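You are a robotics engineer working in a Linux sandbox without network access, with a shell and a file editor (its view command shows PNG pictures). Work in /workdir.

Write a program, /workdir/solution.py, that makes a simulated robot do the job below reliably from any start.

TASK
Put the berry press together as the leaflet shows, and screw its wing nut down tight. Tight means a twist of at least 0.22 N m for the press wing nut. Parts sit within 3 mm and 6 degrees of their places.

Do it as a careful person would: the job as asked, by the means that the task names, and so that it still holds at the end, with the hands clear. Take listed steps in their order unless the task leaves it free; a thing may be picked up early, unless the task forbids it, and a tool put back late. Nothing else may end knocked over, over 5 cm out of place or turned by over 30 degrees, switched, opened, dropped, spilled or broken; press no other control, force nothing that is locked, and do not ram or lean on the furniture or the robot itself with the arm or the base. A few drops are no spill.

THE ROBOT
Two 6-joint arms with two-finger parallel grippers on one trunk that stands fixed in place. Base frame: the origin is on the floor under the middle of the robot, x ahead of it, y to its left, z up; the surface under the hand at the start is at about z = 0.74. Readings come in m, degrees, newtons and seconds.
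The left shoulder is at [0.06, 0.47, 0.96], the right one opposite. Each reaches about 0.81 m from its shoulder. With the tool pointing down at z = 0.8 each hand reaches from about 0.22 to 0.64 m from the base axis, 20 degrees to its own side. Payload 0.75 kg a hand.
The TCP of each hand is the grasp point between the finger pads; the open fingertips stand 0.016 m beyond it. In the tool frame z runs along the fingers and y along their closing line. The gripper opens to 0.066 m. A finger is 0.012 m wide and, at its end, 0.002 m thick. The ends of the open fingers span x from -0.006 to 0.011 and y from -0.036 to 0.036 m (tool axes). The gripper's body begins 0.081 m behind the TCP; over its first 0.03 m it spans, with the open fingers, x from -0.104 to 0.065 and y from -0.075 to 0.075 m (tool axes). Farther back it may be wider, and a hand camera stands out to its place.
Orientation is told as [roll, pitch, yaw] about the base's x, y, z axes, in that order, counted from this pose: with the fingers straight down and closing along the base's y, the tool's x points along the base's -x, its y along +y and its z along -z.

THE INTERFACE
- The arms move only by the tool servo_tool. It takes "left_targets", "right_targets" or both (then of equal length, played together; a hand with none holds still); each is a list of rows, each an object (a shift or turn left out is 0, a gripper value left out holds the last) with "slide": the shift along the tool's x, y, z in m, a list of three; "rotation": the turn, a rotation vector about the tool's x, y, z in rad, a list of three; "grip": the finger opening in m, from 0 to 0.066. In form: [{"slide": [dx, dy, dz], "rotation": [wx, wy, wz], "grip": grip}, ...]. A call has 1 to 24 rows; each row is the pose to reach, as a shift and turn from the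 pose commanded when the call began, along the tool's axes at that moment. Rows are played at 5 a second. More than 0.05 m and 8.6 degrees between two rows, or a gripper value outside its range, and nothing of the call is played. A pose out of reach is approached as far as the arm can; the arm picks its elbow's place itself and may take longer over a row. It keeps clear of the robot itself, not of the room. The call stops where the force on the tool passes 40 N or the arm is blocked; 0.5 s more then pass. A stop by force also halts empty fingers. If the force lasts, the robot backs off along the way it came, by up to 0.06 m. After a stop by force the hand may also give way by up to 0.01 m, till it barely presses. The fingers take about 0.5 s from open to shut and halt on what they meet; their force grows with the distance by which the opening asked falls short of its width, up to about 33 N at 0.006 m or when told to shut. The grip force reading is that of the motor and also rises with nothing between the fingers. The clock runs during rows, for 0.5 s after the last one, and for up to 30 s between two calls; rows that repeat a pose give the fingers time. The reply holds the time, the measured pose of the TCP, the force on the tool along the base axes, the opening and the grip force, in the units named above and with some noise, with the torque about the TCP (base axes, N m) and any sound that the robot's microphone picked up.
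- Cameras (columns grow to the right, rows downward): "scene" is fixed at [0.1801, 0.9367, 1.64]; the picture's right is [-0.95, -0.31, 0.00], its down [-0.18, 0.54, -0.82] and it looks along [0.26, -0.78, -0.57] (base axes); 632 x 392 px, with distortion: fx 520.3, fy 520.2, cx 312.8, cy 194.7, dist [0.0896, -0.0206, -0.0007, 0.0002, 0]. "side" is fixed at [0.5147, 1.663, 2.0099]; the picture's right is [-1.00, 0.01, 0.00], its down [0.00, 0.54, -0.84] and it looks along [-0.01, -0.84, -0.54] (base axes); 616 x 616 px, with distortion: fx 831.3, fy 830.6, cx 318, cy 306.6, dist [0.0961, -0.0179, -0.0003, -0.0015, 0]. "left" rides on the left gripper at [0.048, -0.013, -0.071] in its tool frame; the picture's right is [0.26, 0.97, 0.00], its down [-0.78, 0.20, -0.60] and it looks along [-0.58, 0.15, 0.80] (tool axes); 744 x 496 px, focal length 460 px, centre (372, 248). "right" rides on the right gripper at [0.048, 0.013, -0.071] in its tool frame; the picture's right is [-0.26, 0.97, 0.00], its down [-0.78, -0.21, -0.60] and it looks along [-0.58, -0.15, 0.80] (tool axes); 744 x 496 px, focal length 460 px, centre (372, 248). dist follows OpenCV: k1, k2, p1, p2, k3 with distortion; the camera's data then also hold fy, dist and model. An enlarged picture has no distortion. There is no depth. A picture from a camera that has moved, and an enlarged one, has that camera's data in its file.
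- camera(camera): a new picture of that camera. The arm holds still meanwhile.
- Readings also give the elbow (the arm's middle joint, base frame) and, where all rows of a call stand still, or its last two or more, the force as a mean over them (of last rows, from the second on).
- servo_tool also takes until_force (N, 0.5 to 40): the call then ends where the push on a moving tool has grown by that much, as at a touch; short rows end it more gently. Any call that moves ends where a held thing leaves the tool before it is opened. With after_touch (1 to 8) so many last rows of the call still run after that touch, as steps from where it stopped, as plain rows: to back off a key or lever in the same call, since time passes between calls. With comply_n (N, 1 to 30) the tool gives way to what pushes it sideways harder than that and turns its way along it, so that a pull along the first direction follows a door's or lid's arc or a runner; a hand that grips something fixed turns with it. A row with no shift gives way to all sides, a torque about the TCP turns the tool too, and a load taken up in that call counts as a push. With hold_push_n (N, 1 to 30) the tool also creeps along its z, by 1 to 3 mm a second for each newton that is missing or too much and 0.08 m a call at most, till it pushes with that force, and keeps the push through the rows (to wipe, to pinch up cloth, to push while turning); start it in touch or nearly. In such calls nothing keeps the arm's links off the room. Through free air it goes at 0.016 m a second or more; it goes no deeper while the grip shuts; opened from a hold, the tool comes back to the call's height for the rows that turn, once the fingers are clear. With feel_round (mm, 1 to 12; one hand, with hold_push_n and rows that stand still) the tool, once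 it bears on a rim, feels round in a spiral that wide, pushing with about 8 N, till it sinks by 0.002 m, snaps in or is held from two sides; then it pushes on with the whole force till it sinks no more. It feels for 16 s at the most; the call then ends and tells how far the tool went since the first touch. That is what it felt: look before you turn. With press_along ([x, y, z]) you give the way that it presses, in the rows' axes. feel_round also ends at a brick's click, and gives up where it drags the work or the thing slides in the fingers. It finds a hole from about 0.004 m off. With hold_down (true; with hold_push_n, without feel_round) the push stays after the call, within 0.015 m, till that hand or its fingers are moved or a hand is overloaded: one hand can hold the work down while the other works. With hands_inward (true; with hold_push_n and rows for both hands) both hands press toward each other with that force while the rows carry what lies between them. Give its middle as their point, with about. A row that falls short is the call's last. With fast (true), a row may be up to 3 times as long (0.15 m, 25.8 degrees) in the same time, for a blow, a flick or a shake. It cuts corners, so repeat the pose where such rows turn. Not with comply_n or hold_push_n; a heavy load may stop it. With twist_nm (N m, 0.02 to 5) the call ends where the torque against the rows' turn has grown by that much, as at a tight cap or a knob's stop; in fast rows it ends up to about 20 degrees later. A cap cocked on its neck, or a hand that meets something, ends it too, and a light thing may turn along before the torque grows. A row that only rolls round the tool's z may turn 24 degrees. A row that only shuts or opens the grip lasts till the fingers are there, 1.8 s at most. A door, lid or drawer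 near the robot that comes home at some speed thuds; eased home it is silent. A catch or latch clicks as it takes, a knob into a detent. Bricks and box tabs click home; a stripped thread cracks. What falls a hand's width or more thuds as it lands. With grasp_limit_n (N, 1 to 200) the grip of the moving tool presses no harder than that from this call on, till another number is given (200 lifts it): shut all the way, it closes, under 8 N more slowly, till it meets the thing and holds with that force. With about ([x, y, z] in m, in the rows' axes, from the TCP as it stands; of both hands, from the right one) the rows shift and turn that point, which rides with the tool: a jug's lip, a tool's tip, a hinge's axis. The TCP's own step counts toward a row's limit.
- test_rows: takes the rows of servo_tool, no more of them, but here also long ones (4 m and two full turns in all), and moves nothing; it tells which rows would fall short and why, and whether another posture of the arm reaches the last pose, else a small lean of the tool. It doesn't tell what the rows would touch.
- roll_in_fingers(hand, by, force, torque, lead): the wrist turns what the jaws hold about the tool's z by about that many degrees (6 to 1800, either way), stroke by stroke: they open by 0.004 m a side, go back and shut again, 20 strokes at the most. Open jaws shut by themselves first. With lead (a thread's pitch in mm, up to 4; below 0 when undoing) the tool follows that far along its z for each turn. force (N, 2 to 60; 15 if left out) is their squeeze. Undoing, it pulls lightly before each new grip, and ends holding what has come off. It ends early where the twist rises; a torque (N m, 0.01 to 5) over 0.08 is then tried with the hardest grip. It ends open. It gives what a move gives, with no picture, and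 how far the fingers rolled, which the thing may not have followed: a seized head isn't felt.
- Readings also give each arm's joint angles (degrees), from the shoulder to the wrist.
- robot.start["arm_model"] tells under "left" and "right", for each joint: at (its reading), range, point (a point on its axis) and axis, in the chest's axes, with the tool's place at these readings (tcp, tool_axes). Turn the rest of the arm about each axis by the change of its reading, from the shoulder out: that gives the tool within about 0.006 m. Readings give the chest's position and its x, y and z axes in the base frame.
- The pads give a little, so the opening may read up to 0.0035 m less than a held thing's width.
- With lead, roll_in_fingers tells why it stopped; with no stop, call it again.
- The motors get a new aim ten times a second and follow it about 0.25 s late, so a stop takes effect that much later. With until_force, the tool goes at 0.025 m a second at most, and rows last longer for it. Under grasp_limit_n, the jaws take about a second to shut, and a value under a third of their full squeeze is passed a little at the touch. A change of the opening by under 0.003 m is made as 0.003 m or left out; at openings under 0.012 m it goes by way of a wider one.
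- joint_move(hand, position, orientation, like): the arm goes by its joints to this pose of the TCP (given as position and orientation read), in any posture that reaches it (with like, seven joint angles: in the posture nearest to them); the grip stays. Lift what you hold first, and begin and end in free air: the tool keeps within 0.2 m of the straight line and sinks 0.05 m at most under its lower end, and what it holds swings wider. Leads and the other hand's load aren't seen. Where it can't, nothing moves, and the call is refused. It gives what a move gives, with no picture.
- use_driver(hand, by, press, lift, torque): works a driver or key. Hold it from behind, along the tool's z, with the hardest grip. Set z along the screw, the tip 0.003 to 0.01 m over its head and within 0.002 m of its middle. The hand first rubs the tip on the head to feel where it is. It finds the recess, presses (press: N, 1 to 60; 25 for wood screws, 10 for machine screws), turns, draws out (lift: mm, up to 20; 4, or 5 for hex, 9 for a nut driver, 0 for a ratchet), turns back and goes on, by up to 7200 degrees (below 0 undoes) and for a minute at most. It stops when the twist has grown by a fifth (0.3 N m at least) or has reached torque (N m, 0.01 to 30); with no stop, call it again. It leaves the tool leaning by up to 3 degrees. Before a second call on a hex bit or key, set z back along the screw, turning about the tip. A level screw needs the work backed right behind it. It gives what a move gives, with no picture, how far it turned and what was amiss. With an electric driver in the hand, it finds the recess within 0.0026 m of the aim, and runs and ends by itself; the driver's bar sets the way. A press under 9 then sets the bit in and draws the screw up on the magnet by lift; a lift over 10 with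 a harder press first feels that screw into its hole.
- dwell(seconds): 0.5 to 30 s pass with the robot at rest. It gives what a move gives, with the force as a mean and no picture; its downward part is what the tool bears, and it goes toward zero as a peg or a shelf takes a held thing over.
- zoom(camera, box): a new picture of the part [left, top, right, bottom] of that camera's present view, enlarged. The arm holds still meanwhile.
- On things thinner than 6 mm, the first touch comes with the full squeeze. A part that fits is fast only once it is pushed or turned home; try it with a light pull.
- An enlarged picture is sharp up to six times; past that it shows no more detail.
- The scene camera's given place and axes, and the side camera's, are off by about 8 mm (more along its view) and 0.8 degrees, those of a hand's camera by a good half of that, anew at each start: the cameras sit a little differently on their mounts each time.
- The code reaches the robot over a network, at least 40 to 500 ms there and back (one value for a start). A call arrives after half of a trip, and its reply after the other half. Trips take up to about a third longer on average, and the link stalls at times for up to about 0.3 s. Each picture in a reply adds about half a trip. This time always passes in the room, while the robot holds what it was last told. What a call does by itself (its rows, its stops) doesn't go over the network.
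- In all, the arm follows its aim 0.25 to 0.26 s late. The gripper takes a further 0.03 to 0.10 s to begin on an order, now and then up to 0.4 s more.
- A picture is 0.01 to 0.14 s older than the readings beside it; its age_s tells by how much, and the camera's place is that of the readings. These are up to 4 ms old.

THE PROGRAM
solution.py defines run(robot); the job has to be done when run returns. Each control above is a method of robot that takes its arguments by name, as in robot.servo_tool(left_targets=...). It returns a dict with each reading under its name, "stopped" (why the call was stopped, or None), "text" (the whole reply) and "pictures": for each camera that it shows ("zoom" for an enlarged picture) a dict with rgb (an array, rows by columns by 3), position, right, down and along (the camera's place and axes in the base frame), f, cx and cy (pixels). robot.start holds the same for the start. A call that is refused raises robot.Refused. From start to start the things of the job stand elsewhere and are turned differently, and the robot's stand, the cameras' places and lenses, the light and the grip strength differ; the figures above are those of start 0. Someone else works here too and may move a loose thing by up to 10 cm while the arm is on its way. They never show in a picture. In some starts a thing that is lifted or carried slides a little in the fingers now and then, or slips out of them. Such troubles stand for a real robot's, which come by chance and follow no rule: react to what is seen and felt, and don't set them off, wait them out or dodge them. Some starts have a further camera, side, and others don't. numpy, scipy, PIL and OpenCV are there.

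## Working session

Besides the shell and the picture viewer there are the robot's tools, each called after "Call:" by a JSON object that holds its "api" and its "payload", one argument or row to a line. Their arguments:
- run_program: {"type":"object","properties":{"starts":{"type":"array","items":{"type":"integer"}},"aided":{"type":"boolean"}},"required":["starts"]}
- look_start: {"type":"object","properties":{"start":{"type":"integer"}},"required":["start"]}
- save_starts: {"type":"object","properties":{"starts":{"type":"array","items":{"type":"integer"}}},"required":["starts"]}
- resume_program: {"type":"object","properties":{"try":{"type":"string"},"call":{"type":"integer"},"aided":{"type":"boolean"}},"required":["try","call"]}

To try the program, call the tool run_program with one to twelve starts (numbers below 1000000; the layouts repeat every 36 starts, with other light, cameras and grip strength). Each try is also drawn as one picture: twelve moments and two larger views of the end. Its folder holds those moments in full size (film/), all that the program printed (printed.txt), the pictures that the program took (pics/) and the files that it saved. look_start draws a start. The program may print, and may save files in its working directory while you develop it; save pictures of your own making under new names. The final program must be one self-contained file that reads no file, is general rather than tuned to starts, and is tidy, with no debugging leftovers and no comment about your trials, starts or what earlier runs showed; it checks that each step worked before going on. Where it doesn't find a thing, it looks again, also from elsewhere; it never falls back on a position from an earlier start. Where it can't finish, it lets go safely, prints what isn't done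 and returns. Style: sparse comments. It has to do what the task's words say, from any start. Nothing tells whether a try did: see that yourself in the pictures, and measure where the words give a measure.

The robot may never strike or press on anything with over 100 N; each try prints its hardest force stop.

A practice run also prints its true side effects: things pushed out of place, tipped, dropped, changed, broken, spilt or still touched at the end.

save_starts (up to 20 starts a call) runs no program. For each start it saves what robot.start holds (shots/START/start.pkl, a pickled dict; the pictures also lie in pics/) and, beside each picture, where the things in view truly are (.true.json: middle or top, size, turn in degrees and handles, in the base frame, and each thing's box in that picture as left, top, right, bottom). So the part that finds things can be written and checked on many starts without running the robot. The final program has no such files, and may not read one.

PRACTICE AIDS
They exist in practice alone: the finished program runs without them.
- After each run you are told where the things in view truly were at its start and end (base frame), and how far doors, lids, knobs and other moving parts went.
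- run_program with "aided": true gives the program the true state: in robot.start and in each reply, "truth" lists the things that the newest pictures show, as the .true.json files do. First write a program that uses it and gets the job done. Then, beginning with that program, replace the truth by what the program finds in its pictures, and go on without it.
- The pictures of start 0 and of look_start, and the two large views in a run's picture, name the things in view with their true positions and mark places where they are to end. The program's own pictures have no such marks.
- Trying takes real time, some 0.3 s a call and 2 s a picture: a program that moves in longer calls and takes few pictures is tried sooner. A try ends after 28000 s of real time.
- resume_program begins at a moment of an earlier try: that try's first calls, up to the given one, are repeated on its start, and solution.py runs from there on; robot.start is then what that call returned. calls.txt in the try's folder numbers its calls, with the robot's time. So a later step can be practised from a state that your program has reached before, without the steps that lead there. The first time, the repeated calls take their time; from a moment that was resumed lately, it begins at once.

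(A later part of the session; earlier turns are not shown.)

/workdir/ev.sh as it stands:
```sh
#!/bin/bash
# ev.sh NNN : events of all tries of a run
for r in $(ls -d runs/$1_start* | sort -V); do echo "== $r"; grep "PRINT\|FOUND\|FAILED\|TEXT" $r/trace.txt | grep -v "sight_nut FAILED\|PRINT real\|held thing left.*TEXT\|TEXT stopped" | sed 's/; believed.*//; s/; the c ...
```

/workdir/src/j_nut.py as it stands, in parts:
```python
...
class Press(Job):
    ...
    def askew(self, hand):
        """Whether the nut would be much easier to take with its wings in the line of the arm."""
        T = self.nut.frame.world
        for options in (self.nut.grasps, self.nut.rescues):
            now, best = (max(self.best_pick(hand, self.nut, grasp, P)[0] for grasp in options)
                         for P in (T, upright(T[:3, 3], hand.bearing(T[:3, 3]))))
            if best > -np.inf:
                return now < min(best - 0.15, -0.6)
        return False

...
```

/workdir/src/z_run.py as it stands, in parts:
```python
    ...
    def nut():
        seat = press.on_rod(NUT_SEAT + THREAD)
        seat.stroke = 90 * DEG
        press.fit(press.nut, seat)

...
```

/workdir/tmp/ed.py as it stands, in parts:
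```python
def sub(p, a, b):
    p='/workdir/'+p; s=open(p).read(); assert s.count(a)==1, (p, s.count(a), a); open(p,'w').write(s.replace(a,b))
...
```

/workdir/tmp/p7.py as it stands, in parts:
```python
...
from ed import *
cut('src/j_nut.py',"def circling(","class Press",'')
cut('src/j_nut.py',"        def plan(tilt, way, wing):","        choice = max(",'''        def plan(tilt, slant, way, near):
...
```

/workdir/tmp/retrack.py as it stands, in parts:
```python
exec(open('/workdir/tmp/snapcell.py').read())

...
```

```bash
cd /workdir; for s in 35 71 107 69 67 42; do echo == $s; sed -n '/SNAP 04/,$p' runs/036_start$s/trace.txt | grep "PRINT\|TRACK\|plan\|nudged\|grip.*->" | grep -v "PRINT forced\|real \|Gave\|DONE\|> [0-9]*.[0-9] 0\.[0-9] q" | sed 's/; believed.*//; s/; the commanded.*//; s/PRINT //; s/ views xyz//; s/ ERR.*//' | cut -c1-125; done
```

```text
== 35
[297 581s] plan wing nut right tilt 60 via [ 0.34 -0.04] yaw 150 6.1s
[311 609s] grip right 0 -> 18.5 33.3 q [ 22.  77.  47. -97.  25. 141.]
[313 617s] FORCED DROP wing nut foot [ 737. -261.  189.]
[339 694s] TRACK#59 wing nut True 4 [ 256.4 -362.8   12.3] yaw -179.8 tilt 96.9
[339 694s] the wing nut is out of reach
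== 71
[253 493s] plan wing nut right tilt 60 via [0.32 0.05] yaw 150 4.1s
[265 522s] grip right 0 -> 18.5 33.4 q [ 22.  77.  47. -95.  25. 139.]
[267 536s] FORCED DROP wing nut foot [ 620. -209.   79.]
[293 612s] TRACK#51 wing nut True 4 [  66.1 -153.1   14.1] yaw -114.3 tilt 96.0
[293 612s] plan wing nut right tilt 75 via [0.36 0.15] yaw 180 4.1s
[306 670s] grip right 0 -> 18.5 33.3 q [  30.   58.   67.  -15.   41. -137.]
[357 816s] TRACK#62 wing nut True 5 [-159.2  190.7    0.2] yaw -178.9 tilt 0.3
[357 816s] plan wing nut left tilt 30 via [ 0.32 -0.1 ] yaw 105 0.7s
[368 852s] grip left 0 -> 25.3 33.1 q [-39.  63.  62. -18.  77. 142.]
[387 891s] plan wing nut right tilt 40 direct 0.2s
[400 917s] grip right 0 -> 25.0 32.6 q [  36.   48.   98.   74.   40. -129.]
== 107
[267 509s] plan wing nut right tilt 60 via [ 0.33 -0.04] yaw 150 7.7s
[278 535s] grip right 0 -> 0.0 19.9 q [ 22.  77.  47. -94.  25. 139.]
[278 535s] the fingers missed the wing nut
[302 614s] TRACK#58 wing nut True 4 [ 240.3 -216.3   -0.4] yaw 121.2 tilt 0.5
[310 642s] grip right 0 -> 0.0 19.2 q [ 15.  74.  39.  41.  15. -44.]
[317 663s] nudged right
[324 684s] grip right 0 -> 0.0 18.1 q [ 15.  74.  36.  27.  22. -29.]
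[331 706s] nudged right
[339 729s] grip right 0 -> 0.0 20.0 q [ 19.  71.  43. -31.  20.  41.]
[346 751s] nudged right
[346 751s] plan wing nut right tilt 55 via [ 0.33 -0.04] yaw 90 8.8s
[360 786s] grip right 0 -> 5.3 25.5 q [ 18.  79.  36. -52.  22.  65.]
[379 828s] plan wing nut right tilt 40 direct 0.2s
[388 843s] grip right 0 -> 25.1 24.9 q [  45.   48.   97.   90.   27. -122.]
[392 855s] FORCED DROP wing nut foot [457.   5. 227.]
[423 951s] TRACK#81 wing nut True 5 [ 41.1 124.8  13.2] yaw 7.6 tilt 84.8
[423 951s] the wing nut is out of reach
== 69
[257 504s] grip right 0 -> 0.0 16.3 q [  6.  65.  57.  78.  14. -87.]
[264 526s] nudged right
[271 548s] grip right 0 -> 0.0 14.7 q [15. 66. 47. -1. 26.  3.]
[278 570s] nudged right
[278 570s] plan wing nut right tilt 50 direct 0.8s
[291 599s] grip right 0 -> 24.8 20.8 q [ 15.  79.  35. -27.  18.  35.]
[293 605s] FORCED DROP wing nut foot [ 683. -175.   97.]
[318 683s] TRACK#57 wing nut False 4 [ 295.  -171.4   17.1] yaw 123.4 tilt 24.1
[330 751s] TRACK#62 wing nut True 4 [ -23.5 -165.1   13.4] yaw -67.3 tilt 97.6
[330 751s] the wing nut is out of reach
== 67
[303 575s] grip right 0 -> 0.0 25.3 q [ 4. 70. 39.  8. 31. -7.]
[311 596s] nudged right
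[318 619s] grip right 0 -> 0.0 24.5 q [ 5. 67. 46.  8. 28. -7.]
[326 640s] nudged right
[326 640s] plan wing nut right tilt 50 direct 2.1s
[340 674s] grip right 0 -> 25.3 32.4 q [  5.  80.  35.  47.  25. -56.]
[343 682s] FORCED DROP wing nut foot [ 720. -246.   90.]
[369 762s] TRACK#63 wing nut True 4 [ 196.1 -190.6   -0.2] yaw 40.4 tilt 0.2
[369 762s] plan wing nut right tilt 45 direct 0.2s
[380 795s] grip right 0 -> 24.9 32.3 q [ 13.  78.  36.  41.  31. -53.]
== 42
[288 555s] grip right 0 -> 0.0 23.8 q [  6.  63.  56.  25.  17. -33.]
[296 577s] nudged right
[303 599s] grip right 0 -> 0.0 23.3 q [ 3. 64. 51.  4. 24. -8.]
[311 620s] nudged right
[311 620s] plan wing nut right tilt 50 direct 0.7s
[324 652s] grip right 0 -> 24.9 29.6 q [  3.  78.  38.  44.  24. -58.]
[326 657s] FORCED DROP wing nut foot [ 751. -249.   84.]
[353 740s] TRACK#65 wing nut True 4 [ 209.1 -226.3    0.2] yaw 46.9 tilt 0.0
[360 766s] grip right 0 -> 0.0 23.3 q [14. 65. 47.  2. 32. -5.]
[367 788s] nudged right
[367 788s] plan wing nut right tilt 45 direct 0.2s
[381 818s] grip right 0 -> 25.1 30.3 q [ 14.  77.  39.  30.  24. -42.]
```

```bash
cd /workdir && python3 - <<'EOF'
import sys; sys.path.insert(0,'/workdir/tmp')
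from ed import *
sub('src/j_nut.py',"for options in (self.nut.grasps, self.nut.rescues):","for options in (self.nut.grasps, [grasp for grasp, ahead in self.wing_grasps if not ahead]):")
EOF
python3 build.py exp/trace.py src/z_run.py exp/full.py; cp -r src tmp/src_037
```

```text
(no output)
```

Call:
{"api": "run_program", "payload": {
  "starts": [131,132,133,134,135,136,137,138,139,140,142,143],
  "aided": true
}}

```text
start 131: the program ran to its end; ended at 2182 s after 1224 calls; force stops 0; side effects: none; picture: runs/037_start131/film.png
truly, at the start (base frame, m): press stave middle [0.502, 0.284, 0.803], turned -90.0 degrees; press stave middle [0.502, 0.22, 0.803], turned -90.0 degrees; press stave middle [0.502, 0.156, 0.803], turned -90.0 degrees; press stave middle [0.55, 0.284, 0.803], turned -90.0 degrees; press stave middle [0.55, 0.22, 0.803], turned -90.0 degrees; press stave middle [0.55, 0.156, 0.803], turned -90.0 degrees; press stave middle [0.598, 0.284, 0.803], turned -90.0 degrees; press stave middle [0.598, 0.22, 0.803], turned -90.0 degrees; press stave middle [0.598, 0.156, 0.803], turned -90.0 degrees; drain grid middle [0.678, -0.266, 0.75], turned -89.0 degrees; basket hoop middle [0.413, -0.288, 0.758], turned -97.0 degrees; pressing plate middle [0.403, -0.446, 0.783], turned -116.0 degrees; pressing block middle [0.565, -0.389, 0.756], turned -53.0 degrees; thrust collar middle [0.576, -0.48, 0.745], turned -71.0 degrees; press wing nut middle [0.652, -0.441, 0.758], turned -59.0 degrees
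truly, at the end (base frame, m): press stave middle [0.582, -0.031, 0.835], turned -69.0 degrees; press stave middle [0.558, -0.099, 0.835], turned -150.0 degrees; press stave middle [0.474, -0.05, 0.835], turned -90.0 degrees; press stave middle [0.558, -0.001, 0.835], turned -30.0 degrees; press stave middle [0.52, 0.005, 0.835], turned 10.0 degrees; press stave middle [0.521, -0.105, 0.835], turned 171.0 degrees; press stave middle [0.583, -0.069, 0.835], turned -111.0 degrees; press stave middle [0.487, -0.086, 0.835], turned -50.0 degrees; press stave middle [0.487, -0.013, 0.835], turned -130.0 degrees; drain grid middle [0.53, -0.05, 0.79], turned -67.0 degrees; basket hoop middle [0.53, -0.049, 0.893], turned 90.0 degrees; pressing plate middle [0.53, -0.05, 0.842], turned -26.0 degrees; pressing block middle [0.53, -0.049, 0.901], turned -41.0 degrees; thrust collar middle [0.53, -0.05, 0.922], turned 38.0 degrees; press wing nut middle [0.53, -0.05, 0.946], turned 61.0 degrees
the pressing plate is not where it was
DONE xyz [ -0.1   0.  188.1] yaw 61.3 tilt 0.4 TRUE [  0.   0. 206.] yaw 61.0 tilt 0; believed [  0.1  -0.  205.5]
real 2141 s, robot 2182 s, calls 1224

start 132: the program ran to its end; ended at 2266 s after 1248 calls; force stops 0; side effects: none; picture: runs/037_start132/film.png
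truly, at the start (base frame, m): press stave middle [0.502, 0.284, 0.803], turned -90.0 degrees; press stave middle [0.502, 0.22, 0.803], turned -90.0 degrees; press stave middle [0.502, 0.156, 0.803], turned -90.0 degrees; press stave middle [0.55, 0.284, 0.803], turned -90.0 degrees; press stave middle [0.55, 0.22, 0.803], turned -90.0 degrees; press stave middle [0.55, 0.156, 0.803], turned -90.0 degrees; press stave middle [0.598, 0.284, 0.803], turned -90.0 degrees; press stave middle [0.598, 0.22, 0.803], turned -90.0 degrees; press stave middle [0.598, 0.156, 0.803], turned -90.0 degrees; drain grid middle [0.63, -0.256, 0.75], turned -89.0 degrees; basket hoop middle [0.477, -0.259, 0.758], turned -86.0 degrees; pressing plate middle [0.501, -0.421, 0.783], turned -116.0 degrees; pressing block middle [0.629, -0.389, 0.756], turned -81.0 degrees; thrust collar middle [0.674, -0.459, 0.745], turned -107.0 degrees; press wing nut middle [0.705, -0.353, 0.758], turned -101.0 degrees
truly, at the end (base frame, m): press stave middle [0.583, -0.031, 0.835], turned -70.0 degrees; press stave middle [0.558, -0.098, 0.835], turned -150.0 degrees; press stave middle [0.474, -0.05, 0.835], turned -90.0 degrees; press stave middle [0.558, -0.002, 0.835], turned -30.0 degrees; press stave middle [0.52, 0.005, 0.835], turned 10.0 degrees; press stave middle [0.521, -0.105, 0.835], turned 171.0 degrees; press stave middle [0.583, -0.069, 0.835], turned -110.0 degrees; press stave middle [0.488, -0.086, 0.835], turned -50.0 degrees; press stave middle [0.487, -0.014, 0.835], turned -130.0 degrees; drain grid middle [0.53, -0.05, 0.79], turned -130.0 degrees; basket hoop middle [0.531, -0.049, 0.893], turned -90.0 degrees; pressing plate middle [0.529, -0.05, 0.842], turned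 -169.0 degrees; pressing block middle [0.531, -0.05, 0.901], turned -60.0 degrees; thrust collar middle [0.531, -0.049, 0.922], turned -126.0 degrees; press wing nut middle [0.53, -0.05, 0.946], turned -111.0 degrees
DONE xyz [ -0.    0.  188.1] yaw 69.0 tilt 0.1 TRUE [  0.   0. 206.] yaw -111.0 tilt 0; believed [  0.    0.  205.6]
real 2280 s, robot 2266 s, calls 1248

start 133: the program ran to its end; ended at 2352 s after 1198 calls; force stops 0; side effects: none; picture: runs/037_start133/film.png
truly, at the start (base frame, m): press stave middle [0.502, 0.284, 0.803], turned -90.0 degrees; press stave middle [0.502, 0.22, 0.803], turned -90.0 degrees; press stave middle [0.502, 0.156, 0.803], turned -90.0 degrees; press stave middle [0.55, 0.284, 0.803], turned -90.0 degrees; press stave middle [0.55, 0.22, 0.803], turned -90.0 degrees; press stave middle [0.55, 0.156, 0.803], turned -90.0 degrees; press stave middle [0.598, 0.284, 0.803], turned -90.0 degrees; press stave middle [0.598, 0.22, 0.803], turned -90.0 degrees; press stave middle [0.598, 0.156, 0.803], turned -90.0 degrees; drain grid middle [0.65, -0.251, 0.75], turned -86.0 degrees; basket hoop middle [0.481, -0.255, 0.758], turned -106.0 degrees; pressing plate middle [0.43, -0.438, 0.783], turned -103.0 degrees; pressing block middle [0.685, -0.348, 0.756], turned -86.0 degrees; thrust collar middle [0.53, -0.447, 0.745], turned -52.0 degrees; press wing nut middle [0.601, -0.442, 0.758], turned -118.0 degrees
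truly, at the end (base frame, m): press stave middle [0.583, -0.031, 0.835], turned -70.0 degrees; press stave middle [0.557, -0.098, 0.835], turned -150.0 degrees; press stave middle [0.474, -0.05, 0.835], turned -91.0 degrees; press stave middle [0.558, -0.002, 0.835], turned -30.0 degrees; press stave middle [0.52, 0.005, 0.835], turned 10.0 degrees; press stave middle [0.52, -0.105, 0.835], turned 170.0 degrees; press stave middle [0.582, -0.069, 0.835], turned -110.0 degrees; press stave middle [0.488, -0.086, 0.835], turned -50.0 degrees; press stave middle [0.487, -0.014, 0.835], turned -130.0 degrees; drain grid middle [0.53, -0.05, 0.79], turned -128.0 degrees; basket hoop middle [0.529, -0.048, 0.893], turned -90.0 degrees; pressing plate middle [0.53, -0.049, 0.842], turned -170.0 degrees; pressing block middle [0.53, -0.05, 0.901], turned -47.0 degrees; thrust collar middle [0.531, -0.05, 0.922], turned -102.0 degrees; press wing nut middle [0.53, -0.05, 0.946], turned -112.0 degrees
DONE xyz [ -0.2   0.1 188.2] yaw 67.6 tilt 0.4 TRUE [  0.   0. 206.] yaw -112.0 tilt 0; believed [ -0.1   0.1 205.6]
real 2229 s, robot 2352 s, calls 1198

start 134: the program ran to its end; ended at 2366 s after 1230 calls; force stops 0; side effects: none; picture: runs/037_start134/film.png
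truly, at the start (base frame, m): press stave middle [0.502, 0.284, 0.803], turned -90.0 degrees; press stave middle [0.502, 0.22, 0.803], turned -90.0 degrees; press stave middle [0.502, 0.156, 0.803], turned -90.0 degrees; press stave middle [0.55, 0.284, 0.803], turned -90.0 degrees; press stave middle [0.55, 0.22, 0.803], turned -90.0 degrees; press stave middle [0.55, 0.156, 0.803], turned -90.0 degrees; press stave middle [0.598, 0.284, 0.803], turned -90.0 degrees; press stave middle [0.598, 0.22, 0.803], turned -90.0 degrees; press stave middle [0.598, 0.156, 0.803], turned -90.0 degrees; drain grid middle [0.618, -0.26, 0.75], turned -93.0 degrees; basket hoop middle [0.466, -0.286, 0.758], turned -92.0 degrees; pressing plate middle [0.378, -0.443, 0.783], turned -94.0 degrees; pressing block middle [0.621, -0.347, 0.756], turned -92.0 degrees; thrust collar middle [0.532, -0.402, 0.745], turned -73.0 degrees; press wing nut middle [0.671, -0.43, 0.758], turned -99.0 degrees
truly, at the end (base frame, m): press stave middle [0.582, -0.031, 0.835], turned -70.0 degrees; press stave middle [0.558, -0.098, 0.835], turned -150.0 degrees; press stave middle [0.474, -0.05, 0.835], turned -90.0 degrees; press stave middle [0.558, -0.002, 0.835], turned -30.0 degrees; press stave middle [0.52, 0.005, 0.835], turned 10.0 degrees; press stave middle [0.521, -0.104, 0.835], turned 171.0 degrees; press stave middle [0.583, -0.069, 0.835], turned -110.0 degrees; press stave middle [0.487, -0.086, 0.835], turned -50.0 degrees; press stave middle [0.487, -0.014, 0.835], turned -130.0 degrees; drain grid middle [0.531, -0.05, 0.79], turned 9.0 degrees; basket hoop middle [0.53, -0.048, 0.893], turned 91.0 degrees; pressing plate middle [0.53, -0.051, 0.842], turned -168.0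 degrees; pressing block middle [0.53, -0.049, 0.901], turned -72.0 degrees; thrust collar middle [0.531, -0.05, 0.922], turned 47.0 degrees; press wing nut middle [0.53, -0.05, 0.946], turned -120.0 degrees
the thrust collar is not where it was
DONE xyz [ -0.1   0.1 188.1] yaw 60.1 tilt 0.3 TRUE [  0.   0. 206.] yaw -120.0 tilt 0; believed [ -0.    0.1 205.5]
real 2322 s, robot 2366 s, calls 1230

start 135: the program ran to its end; ended at 2421 s after 1248 calls; force stops 0; side effects: none; picture: runs/037_start135/film.png
truly, at the start (base frame, m): press stave middle [0.502, 0.284, 0.803], turned -90.0 degrees; press stave middle [0.502, 0.22, 0.803], turned -90.0 degrees; press stave middle [0.502, 0.156, 0.803], turned -90.0 degrees; press stave middle [0.55, 0.284, 0.803], turned -90.0 degrees; press stave middle [0.55, 0.22, 0.803], turned -90.0 degrees; press stave middle [0.55, 0.156, 0.803], turned -90.0 degrees; press stave middle [0.598, 0.284, 0.803], turned -90.0 degrees; press stave middle [0.598, 0.22, 0.803], turned -90.0 degrees; press stave middle [0.598, 0.156, 0.803], turned -90.0 degrees; drain grid middle [0.683, -0.226, 0.75], turned -124.0 degrees; basket hoop middle [0.437, -0.27, 0.758], turned -82.0 degrees; pressing plate middle [0.469, -0.443, 0.783], turned -56.0 degrees; pressing block middle [0.633, -0.367, 0.756], turned -64.0 degrees; thrust collar middle [0.691, -0.449, 0.745], turned -105.0 degrees; press wing nut middle [0.701, -0.358, 0.758], turned -86.0 degrees
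truly, at the end (base frame, m): press stave middle [0.583, -0.031, 0.835], turned -70.0 degrees; press stave middle [0.558, -0.099, 0.835], turned -150.0 degrees; press stave middle [0.474, -0.05, 0.835], turned -90.0 degrees; press stave middle [0.558, -0.001, 0.835], turned -30.0 degrees; press stave middle [0.52, 0.005, 0.835], turned 10.0 degrees; press stave middle [0.52, -0.105, 0.835], turned 170.0 degrees; press stave middle [0.582, -0.069, 0.835], turned -110.0 degrees; press stave middle [0.487, -0.086, 0.835], turned -50.0 degrees; press stave middle [0.487, -0.014, 0.835], turned -129.0 degrees; drain grid middle [0.531, -0.05, 0.79], turned -99.0 degrees; basket hoop middle [0.531, -0.051, 0.893], turned 90.0 degrees; pressing plate middle [0.529, -0.05, 0.842], turned 23.0 degrees; pressing block middle [0.529, -0.05, 0.901], turned 26.0 degrees; thrust collar middle [0.53, -0.049, 0.922], turned -127.0 degrees; press wing nut middle [0.53, -0.05, 0.946], turned -107.0 degrees
the right arm was stopped: stopped in row 11 (right hand): the held thing left the tool; the commanded pose is now the measured one
DONE xyz [ -0.1  -0.  188.1] yaw 72.7 tilt 0.2 TRUE [  0.   0. 206.] yaw -107.0 tilt 0; believed [ -0.1   0.  205.6]
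real 2338 s, robot 2421 s, calls 1248

start 136: the program ran to its end; ended at 2638 s after 1252 calls; force stops 0; side effects: none; picture: runs/037_start136/film.png
truly, at the start (base frame, m): press stave middle [0.502, 0.284, 0.803], turned -90.0 degrees; press stave middle [0.502, 0.22, 0.803], turned -90.0 degrees; press stave middle [0.502, 0.156, 0.803], turned -90.0 degrees; press stave middle [0.55, 0.284, 0.803], turned -90.0 degrees; press stave middle [0.55, 0.22, 0.803], turned -90.0 degrees; press stave middle [0.55, 0.156, 0.803], turned -90.0 degrees; press stave middle [0.598, 0.284, 0.803], turned -90.0 degrees; press stave middle [0.598, 0.22, 0.803], turned -90.0 degrees; press stave middle [0.598, 0.156, 0.803], turned -90.0 degrees; drain grid middle [0.698, -0.244, 0.75], turned -89.0 degrees; basket hoop middle [0.437, -0.281, 0.758], turned -101.0 degrees; pressing plate middle [0.514, -0.428, 0.783], turned -92.0 degrees; pressing block middle [0.591, -0.305, 0.756], turned -85.0 degrees; thrust collar middle [0.66, -0.429, 0.745], turned -85.0 degrees; press wing nut middle [0.72, -0.392, 0.758], turned -85.0 degrees
truly, at the end (base frame, m): press stave middle [0.583, -0.031, 0.835], turned -70.0 degrees; press stave middle [0.558, -0.099, 0.835], turned -150.0 degrees; press stave middle [0.474, -0.05, 0.835], turned -90.0 degrees; press stave middle [0.558, -0.002, 0.835], turned -31.0 degrees; press stave middle [0.52, 0.005, 0.835], turned 10.0 degrees; press stave middle [0.52, -0.106, 0.835], turned 170.0 degrees; press stave middle [0.583, -0.069, 0.835], turned -109.0 degrees; press stave middle [0.487, -0.086, 0.835], turned -50.0 degrees; press stave middle [0.488, -0.014, 0.835], turned -130.0 degrees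; drain grid middle [0.529, -0.05, 0.79], turned -79.0 degrees; basket hoop middle [0.529, -0.05, 0.893], turned 90.0 degrees; pressing plate middle [0.529, -0.049, 0.842], turned -25.0 degrees; pressing block middle [0.531, -0.051, 0.901], turned -5.0 degrees; thrust collar middle [0.531, -0.05, 0.922], turned -24.0 degrees; press wing nut middle [0.53, -0.05, 0.946], turned -99.0 degrees
the pressing block is not where it was
the wing nut does not go in
DONE xyz [  0.    0.  188.1] yaw 81.2 tilt 0.2 TRUE [  0.   0. 206.] yaw -99.0 tilt 0; believed [  0.1   0.  205.5]
real 2401 s, robot 2638 s, calls 1252

start 137: the program ran to its end; ended at 2305 s after 1209 calls; force stops 0; side effects: none; picture: runs/037_start137/film.png
truly, at the start (base frame, m): press stave middle [0.502, 0.284, 0.803], turned -90.0 degrees; press stave middle [0.502, 0.22, 0.803], turned -90.0 degrees; press stave middle [0.502, 0.156, 0.803], turned -90.0 degrees; press stave middle [0.55, 0.284, 0.803], turned -90.0 degrees; press stave middle [0.55, 0.22, 0.803], turned -90.0 degrees; press stave middle [0.55, 0.156, 0.803], turned -90.0 degrees; press stave middle [0.598, 0.284, 0.803], turned -90.0 degrees; press stave middle [0.598, 0.22, 0.803], turned -90.0 degrees; press stave middle [0.598, 0.156, 0.803], turned -90.0 degrees; drain grid middle [0.643, -0.257, 0.75], turned -76.0 degrees; basket hoop middle [0.432, -0.245, 0.758], turned -109.0 degrees; pressing plate middle [0.452, -0.463, 0.783], turned -121.0 degrees; pressing block middle [0.58, -0.397, 0.756], turned -97.0 degrees; thrust collar middle [0.639, -0.468, 0.745], turned -58.0 degrees; press wing nut middle [0.692, -0.391, 0.758], turned -98.0 degrees
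truly, at the end (base frame, m): press stave middle [0.583, -0.031, 0.835], turned -70.0 degrees; press stave middle [0.558, -0.098, 0.835], turned -150.0 degrees; press stave middle [0.474, -0.05, 0.835], turned -90.0 degrees; press stave middle [0.558, -0.002, 0.835], turned -30.0 degrees; press stave middle [0.52, 0.006, 0.835], turned 10.0 degrees; press stave middle [0.52, -0.105, 0.835], turned 171.0 degrees; press stave middle [0.582, -0.069, 0.835], turned -110.0 degrees; press stave middle [0.487, -0.086, 0.835], turned -50.0 degrees; press stave middle [0.487, -0.013, 0.835], turned -130.0 degrees; drain grid middle [0.53, -0.049, 0.79], turned -59.0 degrees; basket hoop middle [0.529, -0.05, 0.893], turned -90.0 degrees; pressing plate middle [0.53, -0.049, 0.842], turned 167.0 degrees; pressing block middle [0.53, -0.05, 0.901], turned -97.0 degrees; thrust collar middle [0.531, -0.05, 0.922], turned 52.0 degrees; press wing nut middle [0.53, -0.05, 0.946], turned -110.0 degrees
DONE xyz [ -0.1  -0.  188.1] yaw 70.2 tilt 0.4 TRUE [  0.   0. 206.] yaw -110.0 tilt 0; believed [  0.   -0.  205.6]
real 2250 s, robot 2305 s, calls 1209

start 138: the program ran to its end; ended at 2124 s after 1240 calls; force stops 0; side effects: none; picture: runs/037_start138/film.png
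truly, at the start (base frame, m): press stave middle [0.502, 0.284, 0.803], turned -90.0 degrees; press stave middle [0.502, 0.22, 0.803], turned -90.0 degrees; press stave middle [0.502, 0.156, 0.803], turned -90.0 degrees; press stave middle [0.55, 0.284, 0.803], turned -90.0 degrees; press stave middle [0.55, 0.22, 0.803], turned -90.0 degrees; press stave middle [0.55, 0.156, 0.803], turned -90.0 degrees; press stave middle [0.598, 0.284, 0.803], turned -90.0 degrees; press stave middle [0.598, 0.22, 0.803], turned -90.0 degrees; press stave middle [0.598, 0.156, 0.803], turned -90.0 degrees; drain grid middle [0.586, -0.246, 0.75], turned -64.0 degrees; basket hoop middle [0.409, -0.234, 0.758], turned -111.0 degrees; pressing plate middle [0.408, -0.442, 0.783], turned -123.0 degrees; pressing block middle [0.71, -0.312, 0.756], turned -105.0 degrees; thrust collar middle [0.578, -0.462, 0.745], turned -102.0 degrees; press wing nut middle [0.719, -0.411, 0.758], turned -111.0 degrees
truly, at the end (base frame, m): press stave middle [0.583, -0.031, 0.835], turned -70.0 degrees; press stave middle [0.558, -0.098, 0.835], turned -149.0 degrees; press stave middle [0.474, -0.05, 0.835], turned -91.0 degrees; press stave middle [0.558, -0.001, 0.835], turned -31.0 degrees; press stave middle [0.52, 0.005, 0.835], turned 10.0 degrees; press stave middle [0.52, -0.105, 0.835], turned 171.0 degrees; press stave middle [0.582, -0.069, 0.835], turned -109.0 degrees; press stave middle [0.487, -0.086, 0.835], turned -50.0 degrees; press stave middle [0.487, -0.014, 0.835], turned -130.0 degrees; drain grid middle [0.53, -0.05, 0.79], turned -98.0 degrees; basket hoop middle [0.531, -0.051, 0.893], turned -90.0 degrees; pressing plate middle [0.529, -0.051, 0.842], turned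 -43.0 degrees; pressing block middle [0.53, -0.05, 0.901], turned -54.0 degrees; thrust collar middle [0.531, -0.049, 0.922], turned -62.0 degrees; press wing nut middle [0.53, -0.05, 0.946], turned -111.0 degrees
DONE xyz [ -0.1   0.  188.2] yaw 69.0 tilt 0.3 TRUE [  0.   0. 206.] yaw -111.0 tilt 0; believed [ -0.    0.  205.6]
real 2060 s, robot 2124 s, calls 1240

start 139: the program ran to its end; ended at 2402 s after 1305 calls; force stops 0; side effects: none; picture: runs/037_start139/film.png
truly, at the start (base frame, m): press stave middle [0.502, 0.284, 0.803], turned -90.0 degrees; press stave middle [0.502, 0.22, 0.803], turned -90.0 degrees; press stave middle [0.502, 0.156, 0.803], turned -90.0 degrees; press stave middle [0.55, 0.284, 0.803], turned -90.0 degrees; press stave middle [0.55, 0.22, 0.803], turned -90.0 degrees; press stave middle [0.55, 0.156, 0.803], turned -90.0 degrees; press stave middle [0.598, 0.284, 0.803], turned -90.0 degrees; press stave middle [0.598, 0.22, 0.803], turned -90.0 degrees; press stave middle [0.598, 0.156, 0.803], turned -90.0 degrees; drain grid middle [0.682, -0.25, 0.75], turned -66.0 degrees; basket hoop middle [0.419, -0.259, 0.758], turned -77.0 degrees; pressing plate middle [0.46, -0.421, 0.783], turned -74.0 degrees; pressing block middle [0.637, -0.364, 0.756], turned -110.0 degrees; thrust collar middle [0.723, -0.445, 0.745], turned -93.0 degrees; press wing nut middle [0.761, -0.361, 0.758], turned -109.0 degrees
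truly, at the end (base frame, m): press stave middle [0.582, -0.031, 0.835], turned -70.0 degrees; press stave middle [0.558, -0.098, 0.835], turned -150.0 degrees; press stave middle [0.474, -0.05, 0.835], turned -90.0 degrees; press stave middle [0.558, -0.002, 0.835], turned -30.0 degrees; press stave middle [0.52, 0.005, 0.835], turned 10.0 degrees; press stave middle [0.52, -0.105, 0.835], turned 171.0 degrees; press stave middle [0.583, -0.069, 0.835], turned -109.0 degrees; press stave middle [0.487, -0.086, 0.835], turned -50.0 degrees; press stave middle [0.487, -0.014, 0.835], turned -130.0 degrees; drain grid middle [0.53, -0.05, 0.79], turned -60.0 degrees; basket hoop middle [0.529, -0.051, 0.893], turned 90.0 degrees; pressing plate middle [0.529, -0.049, 0.842], turned 69.0 degrees; pressing block middle [0.529, -0.05, 0.901], turned -30.0 degrees; thrust collar middle [0.53, -0.049, 0.922], turned -74.0 degrees; press wing nut middle [0.53, -0.05, 0.946], turned -130.0 degrees
out of the right arm's reach
no way to set the pressing plate down
out of the right arm's reach
no way to set the pressing plate down
DONE xyz [ -0.1   0.1 188.1] yaw 50.4 tilt 0.2 TRUE [  0.   0. 206.] yaw -130.0 tilt 0; believed [ -0.    0.1 205.5]
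real 2402 s, robot 2402 s, calls 1305

start 140: the program ran to its end; ended at 2286 s after 1260 calls; force stops 0; side effects: none; picture: runs/037_start140/film.png
truly, at the start (base frame, m): press stave middle [0.502, 0.284, 0.803], turned -90.0 degrees; press stave middle [0.502, 0.22, 0.803], turned -90.0 degrees; press stave middle [0.502, 0.156, 0.803], turned -90.0 degrees; press stave middle [0.55, 0.284, 0.803], turned -90.0 degrees; press stave middle [0.55, 0.22, 0.803], turned -90.0 degrees; press stave middle [0.55, 0.156, 0.803], turned -90.0 degrees; press stave middle [0.598, 0.284, 0.803], turned -90.0 degrees; press stave middle [0.598, 0.22, 0.803], turned -90.0 degrees; press stave middle [0.598, 0.156, 0.803], turned -90.0 degrees; drain grid middle [0.626, -0.26, 0.75], turned -85.0 degrees; basket hoop middle [0.439, -0.246, 0.758], turned -109.0 degrees; pressing plate middle [0.465, -0.434, 0.783], turned -74.0 degrees; pressing block middle [0.68, -0.381, 0.756], turned -81.0 degrees; thrust collar middle [0.577, -0.427, 0.745], turned -90.0 degrees; press wing nut middle [0.72, -0.268, 0.758], turned -90.0 degrees
truly, at the end (base frame, m): press stave middle [0.583, -0.031, 0.835], turned -69.0 degrees; press stave middle [0.558, -0.098, 0.835], turned -150.0 degrees; press stave middle [0.474, -0.05, 0.835], turned -90.0 degrees; press stave middle [0.558, -0.001, 0.835], turned -30.0 degrees; press stave middle [0.52, 0.005, 0.835], turned 10.0 degrees; press stave middle [0.521, -0.105, 0.835], turned 171.0 degrees; press stave middle [0.582, -0.069, 0.835], turned -110.0 degrees; press stave middle [0.487, -0.086, 0.835], turned -51.0 degrees; press stave middle [0.488, -0.014, 0.835], turned -130.0 degrees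; drain grid middle [0.529, -0.05, 0.79], turned -132.0 degrees; basket hoop middle [0.53, -0.051, 0.893], turned -90.0 degrees; pressing plate middle [0.529, -0.049, 0.842], turned 47.0 degrees; pressing block middle [0.531, -0.05, 0.901], turned -50.0 degrees; thrust collar middle [0.53, -0.049, 0.922], turned -122.0 degrees; press wing nut middle [0.53, -0.05, 0.946], turned -108.0 degrees
out of the right arm's reach
no way to set the pressing plate down
DONE xyz [ -0.1  -0.  188. ] yaw 72.2 tilt 0.2 TRUE [  0.   0. 206.] yaw -108.0 tilt 0; believed [ -0.   -0.  205.5]
real 2280 s, robot 2286 s, calls 1260

start 142: the program ran to its end; ended at 2370 s after 1241 calls; force stops 0; side effects: none; picture: runs/037_start142/film.png
truly, at the start (base frame, m): press stave middle [0.502, 0.284, 0.803], turned -90.0 degrees; press stave middle [0.502, 0.22, 0.803], turned -90.0 degrees; press stave middle [0.502, 0.156, 0.803], turned -90.0 degrees; press stave middle [0.55, 0.284, 0.803], turned -90.0 degrees; press stave middle [0.55, 0.22, 0.803], turned -90.0 degrees; press stave middle [0.55, 0.156, 0.803], turned -90.0 degrees; press stave middle [0.598, 0.284, 0.803], turned -90.0 degrees; press stave middle [0.598, 0.22, 0.803], turned -90.0 degrees; press stave middle [0.598, 0.156, 0.803], turned -90.0 degrees; drain grid middle [0.599, -0.22, 0.75], turned -82.0 degrees; basket hoop middle [0.383, -0.221, 0.758], turned -114.0 degrees; pressing plate middle [0.426, -0.425, 0.783], turned -92.0 degrees; pressing block middle [0.624, -0.364, 0.756], turned -105.0 degrees; thrust collar middle [0.567, -0.438, 0.745], turned -129.0 degrees; press wing nut middle [0.718, -0.382, 0.758], turned -66.0 degrees
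truly, at the end (base frame, m): press stave middle [0.583, -0.031, 0.835], turned -70.0 degrees; press stave middle [0.558, -0.098, 0.835], turned -150.0 degrees; press stave middle [0.474, -0.05, 0.835], turned -90.0 degrees; press stave middle [0.558, -0.002, 0.835], turned -30.0 degrees; press stave middle [0.52, 0.005, 0.835], turned 10.0 degrees; press stave middle [0.521, -0.105, 0.835], turned 170.0 degrees; press stave middle [0.582, -0.069, 0.835], turned -110.0 degrees; press stave middle [0.487, -0.086, 0.835], turned -50.0 degrees; press stave middle [0.487, -0.014, 0.835], turned -130.0 degrees; drain grid middle [0.53, -0.05, 0.79], turned -12.0 degrees; basket hoop middle [0.53, -0.048, 0.893], turned -90.0 degrees; pressing plate middle [0.529, -0.05, 0.842], turned -13.0 degrees; pressing block middle [0.53, -0.049, 0.901], turned -24.0 degrees; thrust collar middle [0.531, -0.05, 0.922], turned -10.0 degrees; press wing nut middle [0.53, -0.05, 0.946], turned 58.0 degrees
DONE xyz [ -0.1   0.1 188. ] yaw 58.3 tilt 0.4 TRUE [  0.   0. 206.] yaw 58.0 tilt 0; believed [ -0.    0.1 205.5]
real 2248 s, robot 2369 s, calls 1241

start 143: the program ran to its end; ended at 2601 s after 1391 calls; force stops 0; side effects: none; picture: runs/037_start143/film.png
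truly, at the start (base frame, m): press stave middle [0.502, 0.284, 0.803], turned -90.0 degrees; press stave middle [0.502, 0.22, 0.803], turned -90.0 degrees; press stave middle [0.502, 0.156, 0.803], turned -90.0 degrees; press stave middle [0.55, 0.284, 0.803], turned -90.0 degrees; press stave middle [0.55, 0.22, 0.803], turned -90.0 degrees; press stave middle [0.55, 0.156, 0.803], turned -90.0 degrees; press stave middle [0.598, 0.284, 0.803], turned -90.0 degrees; press stave middle [0.598, 0.22, 0.803], turned -90.0 degrees; press stave middle [0.598, 0.156, 0.803], turned -90.0 degrees; drain grid middle [0.67, -0.268, 0.75], turned -87.0 degrees; basket hoop middle [0.428, -0.252, 0.758], turned -103.0 degrees; pressing plate middle [0.407, -0.419, 0.783], turned -60.0 degrees; pressing block middle [0.574, -0.265, 0.756], turned -87.0 degrees; thrust collar middle [0.763, -0.435, 0.745], turned -107.0 degrees; press wing nut middle [0.758, -0.247, 0.758], turned -106.0 degrees
truly, at the end (base frame, m): press stave middle [0.583, -0.031, 0.835], turned -70.0 degrees; press stave middle [0.558, -0.099, 0.835], turned -150.0 degrees; press stave middle [0.474, -0.05, 0.835], turned -91.0 degrees; press stave middle [0.558, -0.002, 0.835], turned -30.0 degrees; press stave middle [0.521, 0.005, 0.835], turned 10.0 degrees; press stave middle [0.52, -0.105, 0.835], turned 170.0 degrees; press stave middle [0.583, -0.069, 0.835], turned -110.0 degrees; press stave middle [0.487, -0.086, 0.835], turned -50.0 degrees; press stave middle [0.488, -0.014, 0.835], turned -130.0 degrees; drain grid middle [0.53, -0.05, 0.79], turned -60.0 degrees; basket hoop middle [0.531, -0.052, 0.893], turned 90.0 degrees; pressing plate middle [0.53, -0.051, 0.842], turned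 -131.0 degrees; pressing block middle [0.53, -0.05, 0.901], turned -6.0 degrees; thrust collar middle [0.531, -0.05, 0.922], turned -16.0 degrees; press wing nut middle [0.53, -0.05, 0.946], turned -115.0 degrees
the pressing plate is not where it was
the right arm was stopped: stopped in row 9 (right hand): the held thing left the tool; the commanded pose is now the measured one
DONE xyz [ -0.1  -0.  188.1] yaw 64.3 tilt 0.6 TRUE [  0.   0. 206.] yaw -115.0 tilt 0; believed [  0.   -0.1 205.5]
real 2465 s, robot 2601 s, calls 1391
```

```bash
cd /workdir; W=130 ./ev.sh 037 | grep -v "FOUND\|still FAILED\|DONE\|check_place FAILED" | cut -c1-150; grep -h "LEAN" runs/037_*/trace.txt | awk '{print $4}' | sort -n | tail -4 | tr '\n' ' '
```

```text
== runs/037_start131
[650 1147s] PRINT the pressing plate is not where it was
start yaw -9.9 [1210 2148s] STROKE r t40 a110 pried 9.4 Mz -0.38  188.] yaw 68.6 tilt
== runs/037_start132
start yaw -0.2 [1234 2234s] STROKE r t50 a115 pried 11.5 Mz -0.15 .  187.9] yaw 75.9 
== runs/037_start133
start yaw 0.4 [1184 2316s] STROKE r t45 a115 pried 10.3 Mz -0.31  188.] yaw 74.1 til
== runs/037_start134
[752 1368s] PRINT the thrust collar is not where it was
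start yaw -9.6 [1216 2330s] STROKE r t40 a110 pried 9.5 Mz -0.40  188.] yaw 67.3 tilt
== runs/037_start135
[772 1420s] PRINT the right arm was stopped: stopped in row 11 (right hand): the held thing left the tool
start yaw 0.3 [1234 2386s] STROKE r t45 a115 pried 11.5 Mz -0.33  188.] yaw 78.2 til
== runs/037_start136
[685 1406s] PRINT the pressing block is not where it was
[846 1743s] PRINT the wing nut does not go in
start yaw 10.2 [1238 2601s] STROKE r t50 a115 pried 9.0 Mz -0.35  188.] yaw 83.9 tilt
== runs/037_start137
start yaw -0.2 [1195 2272s] STROKE r t40 a110 pried 6.8 Mz -0.44  188.] yaw 75.6 tilt
== runs/037_start138
start yaw 0.4 [1226 2092s] STROKE r t45 a110 pried 7.3 Mz -0.45 .  187.9] yaw 74.7 t
== runs/037_start139
[651 1226s] PRINT out of the right arm's reach
[655 1231s] PRINT no way to set the pressing plate down
[694 1292s] PRINT out of the right arm's reach
[698 1297s] PRINT no way to set the pressing plate down
start yaw -19.2 [1291 2367s] STROKE r t40 a110 pried 10.5 Mz -0.45 .  187.9] yaw 57.6 
== runs/037_start140
[662 1198s] PRINT out of the right arm's reach
[666 1204s] PRINT no way to set the pressing plate down
start yaw 1.0 [1246 2253s] STROKE r t45 a115 pried 11.3 Mz -0.35 .  187.9] yaw 77.4 
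== runs/037_start142
start yaw -10.4 [1228 2337s] STROKE r t45 a110 pried 8.1 Mz -0.46  188.] yaw 64.6 tilt
== runs/037_start143
[688 1218s] PRINT the pressing plate is not where it was
[823 1456s] PRINT the right arm was stopped: stopped in row 9 (right hand): the held thing left the tool
start yaw -9.4 [1377 2567s] STROKE r t45 a115 pried 10.1 Mz -0.20  188.] yaw 72.6 til
0.3 0.4 0.4 0.5 
```

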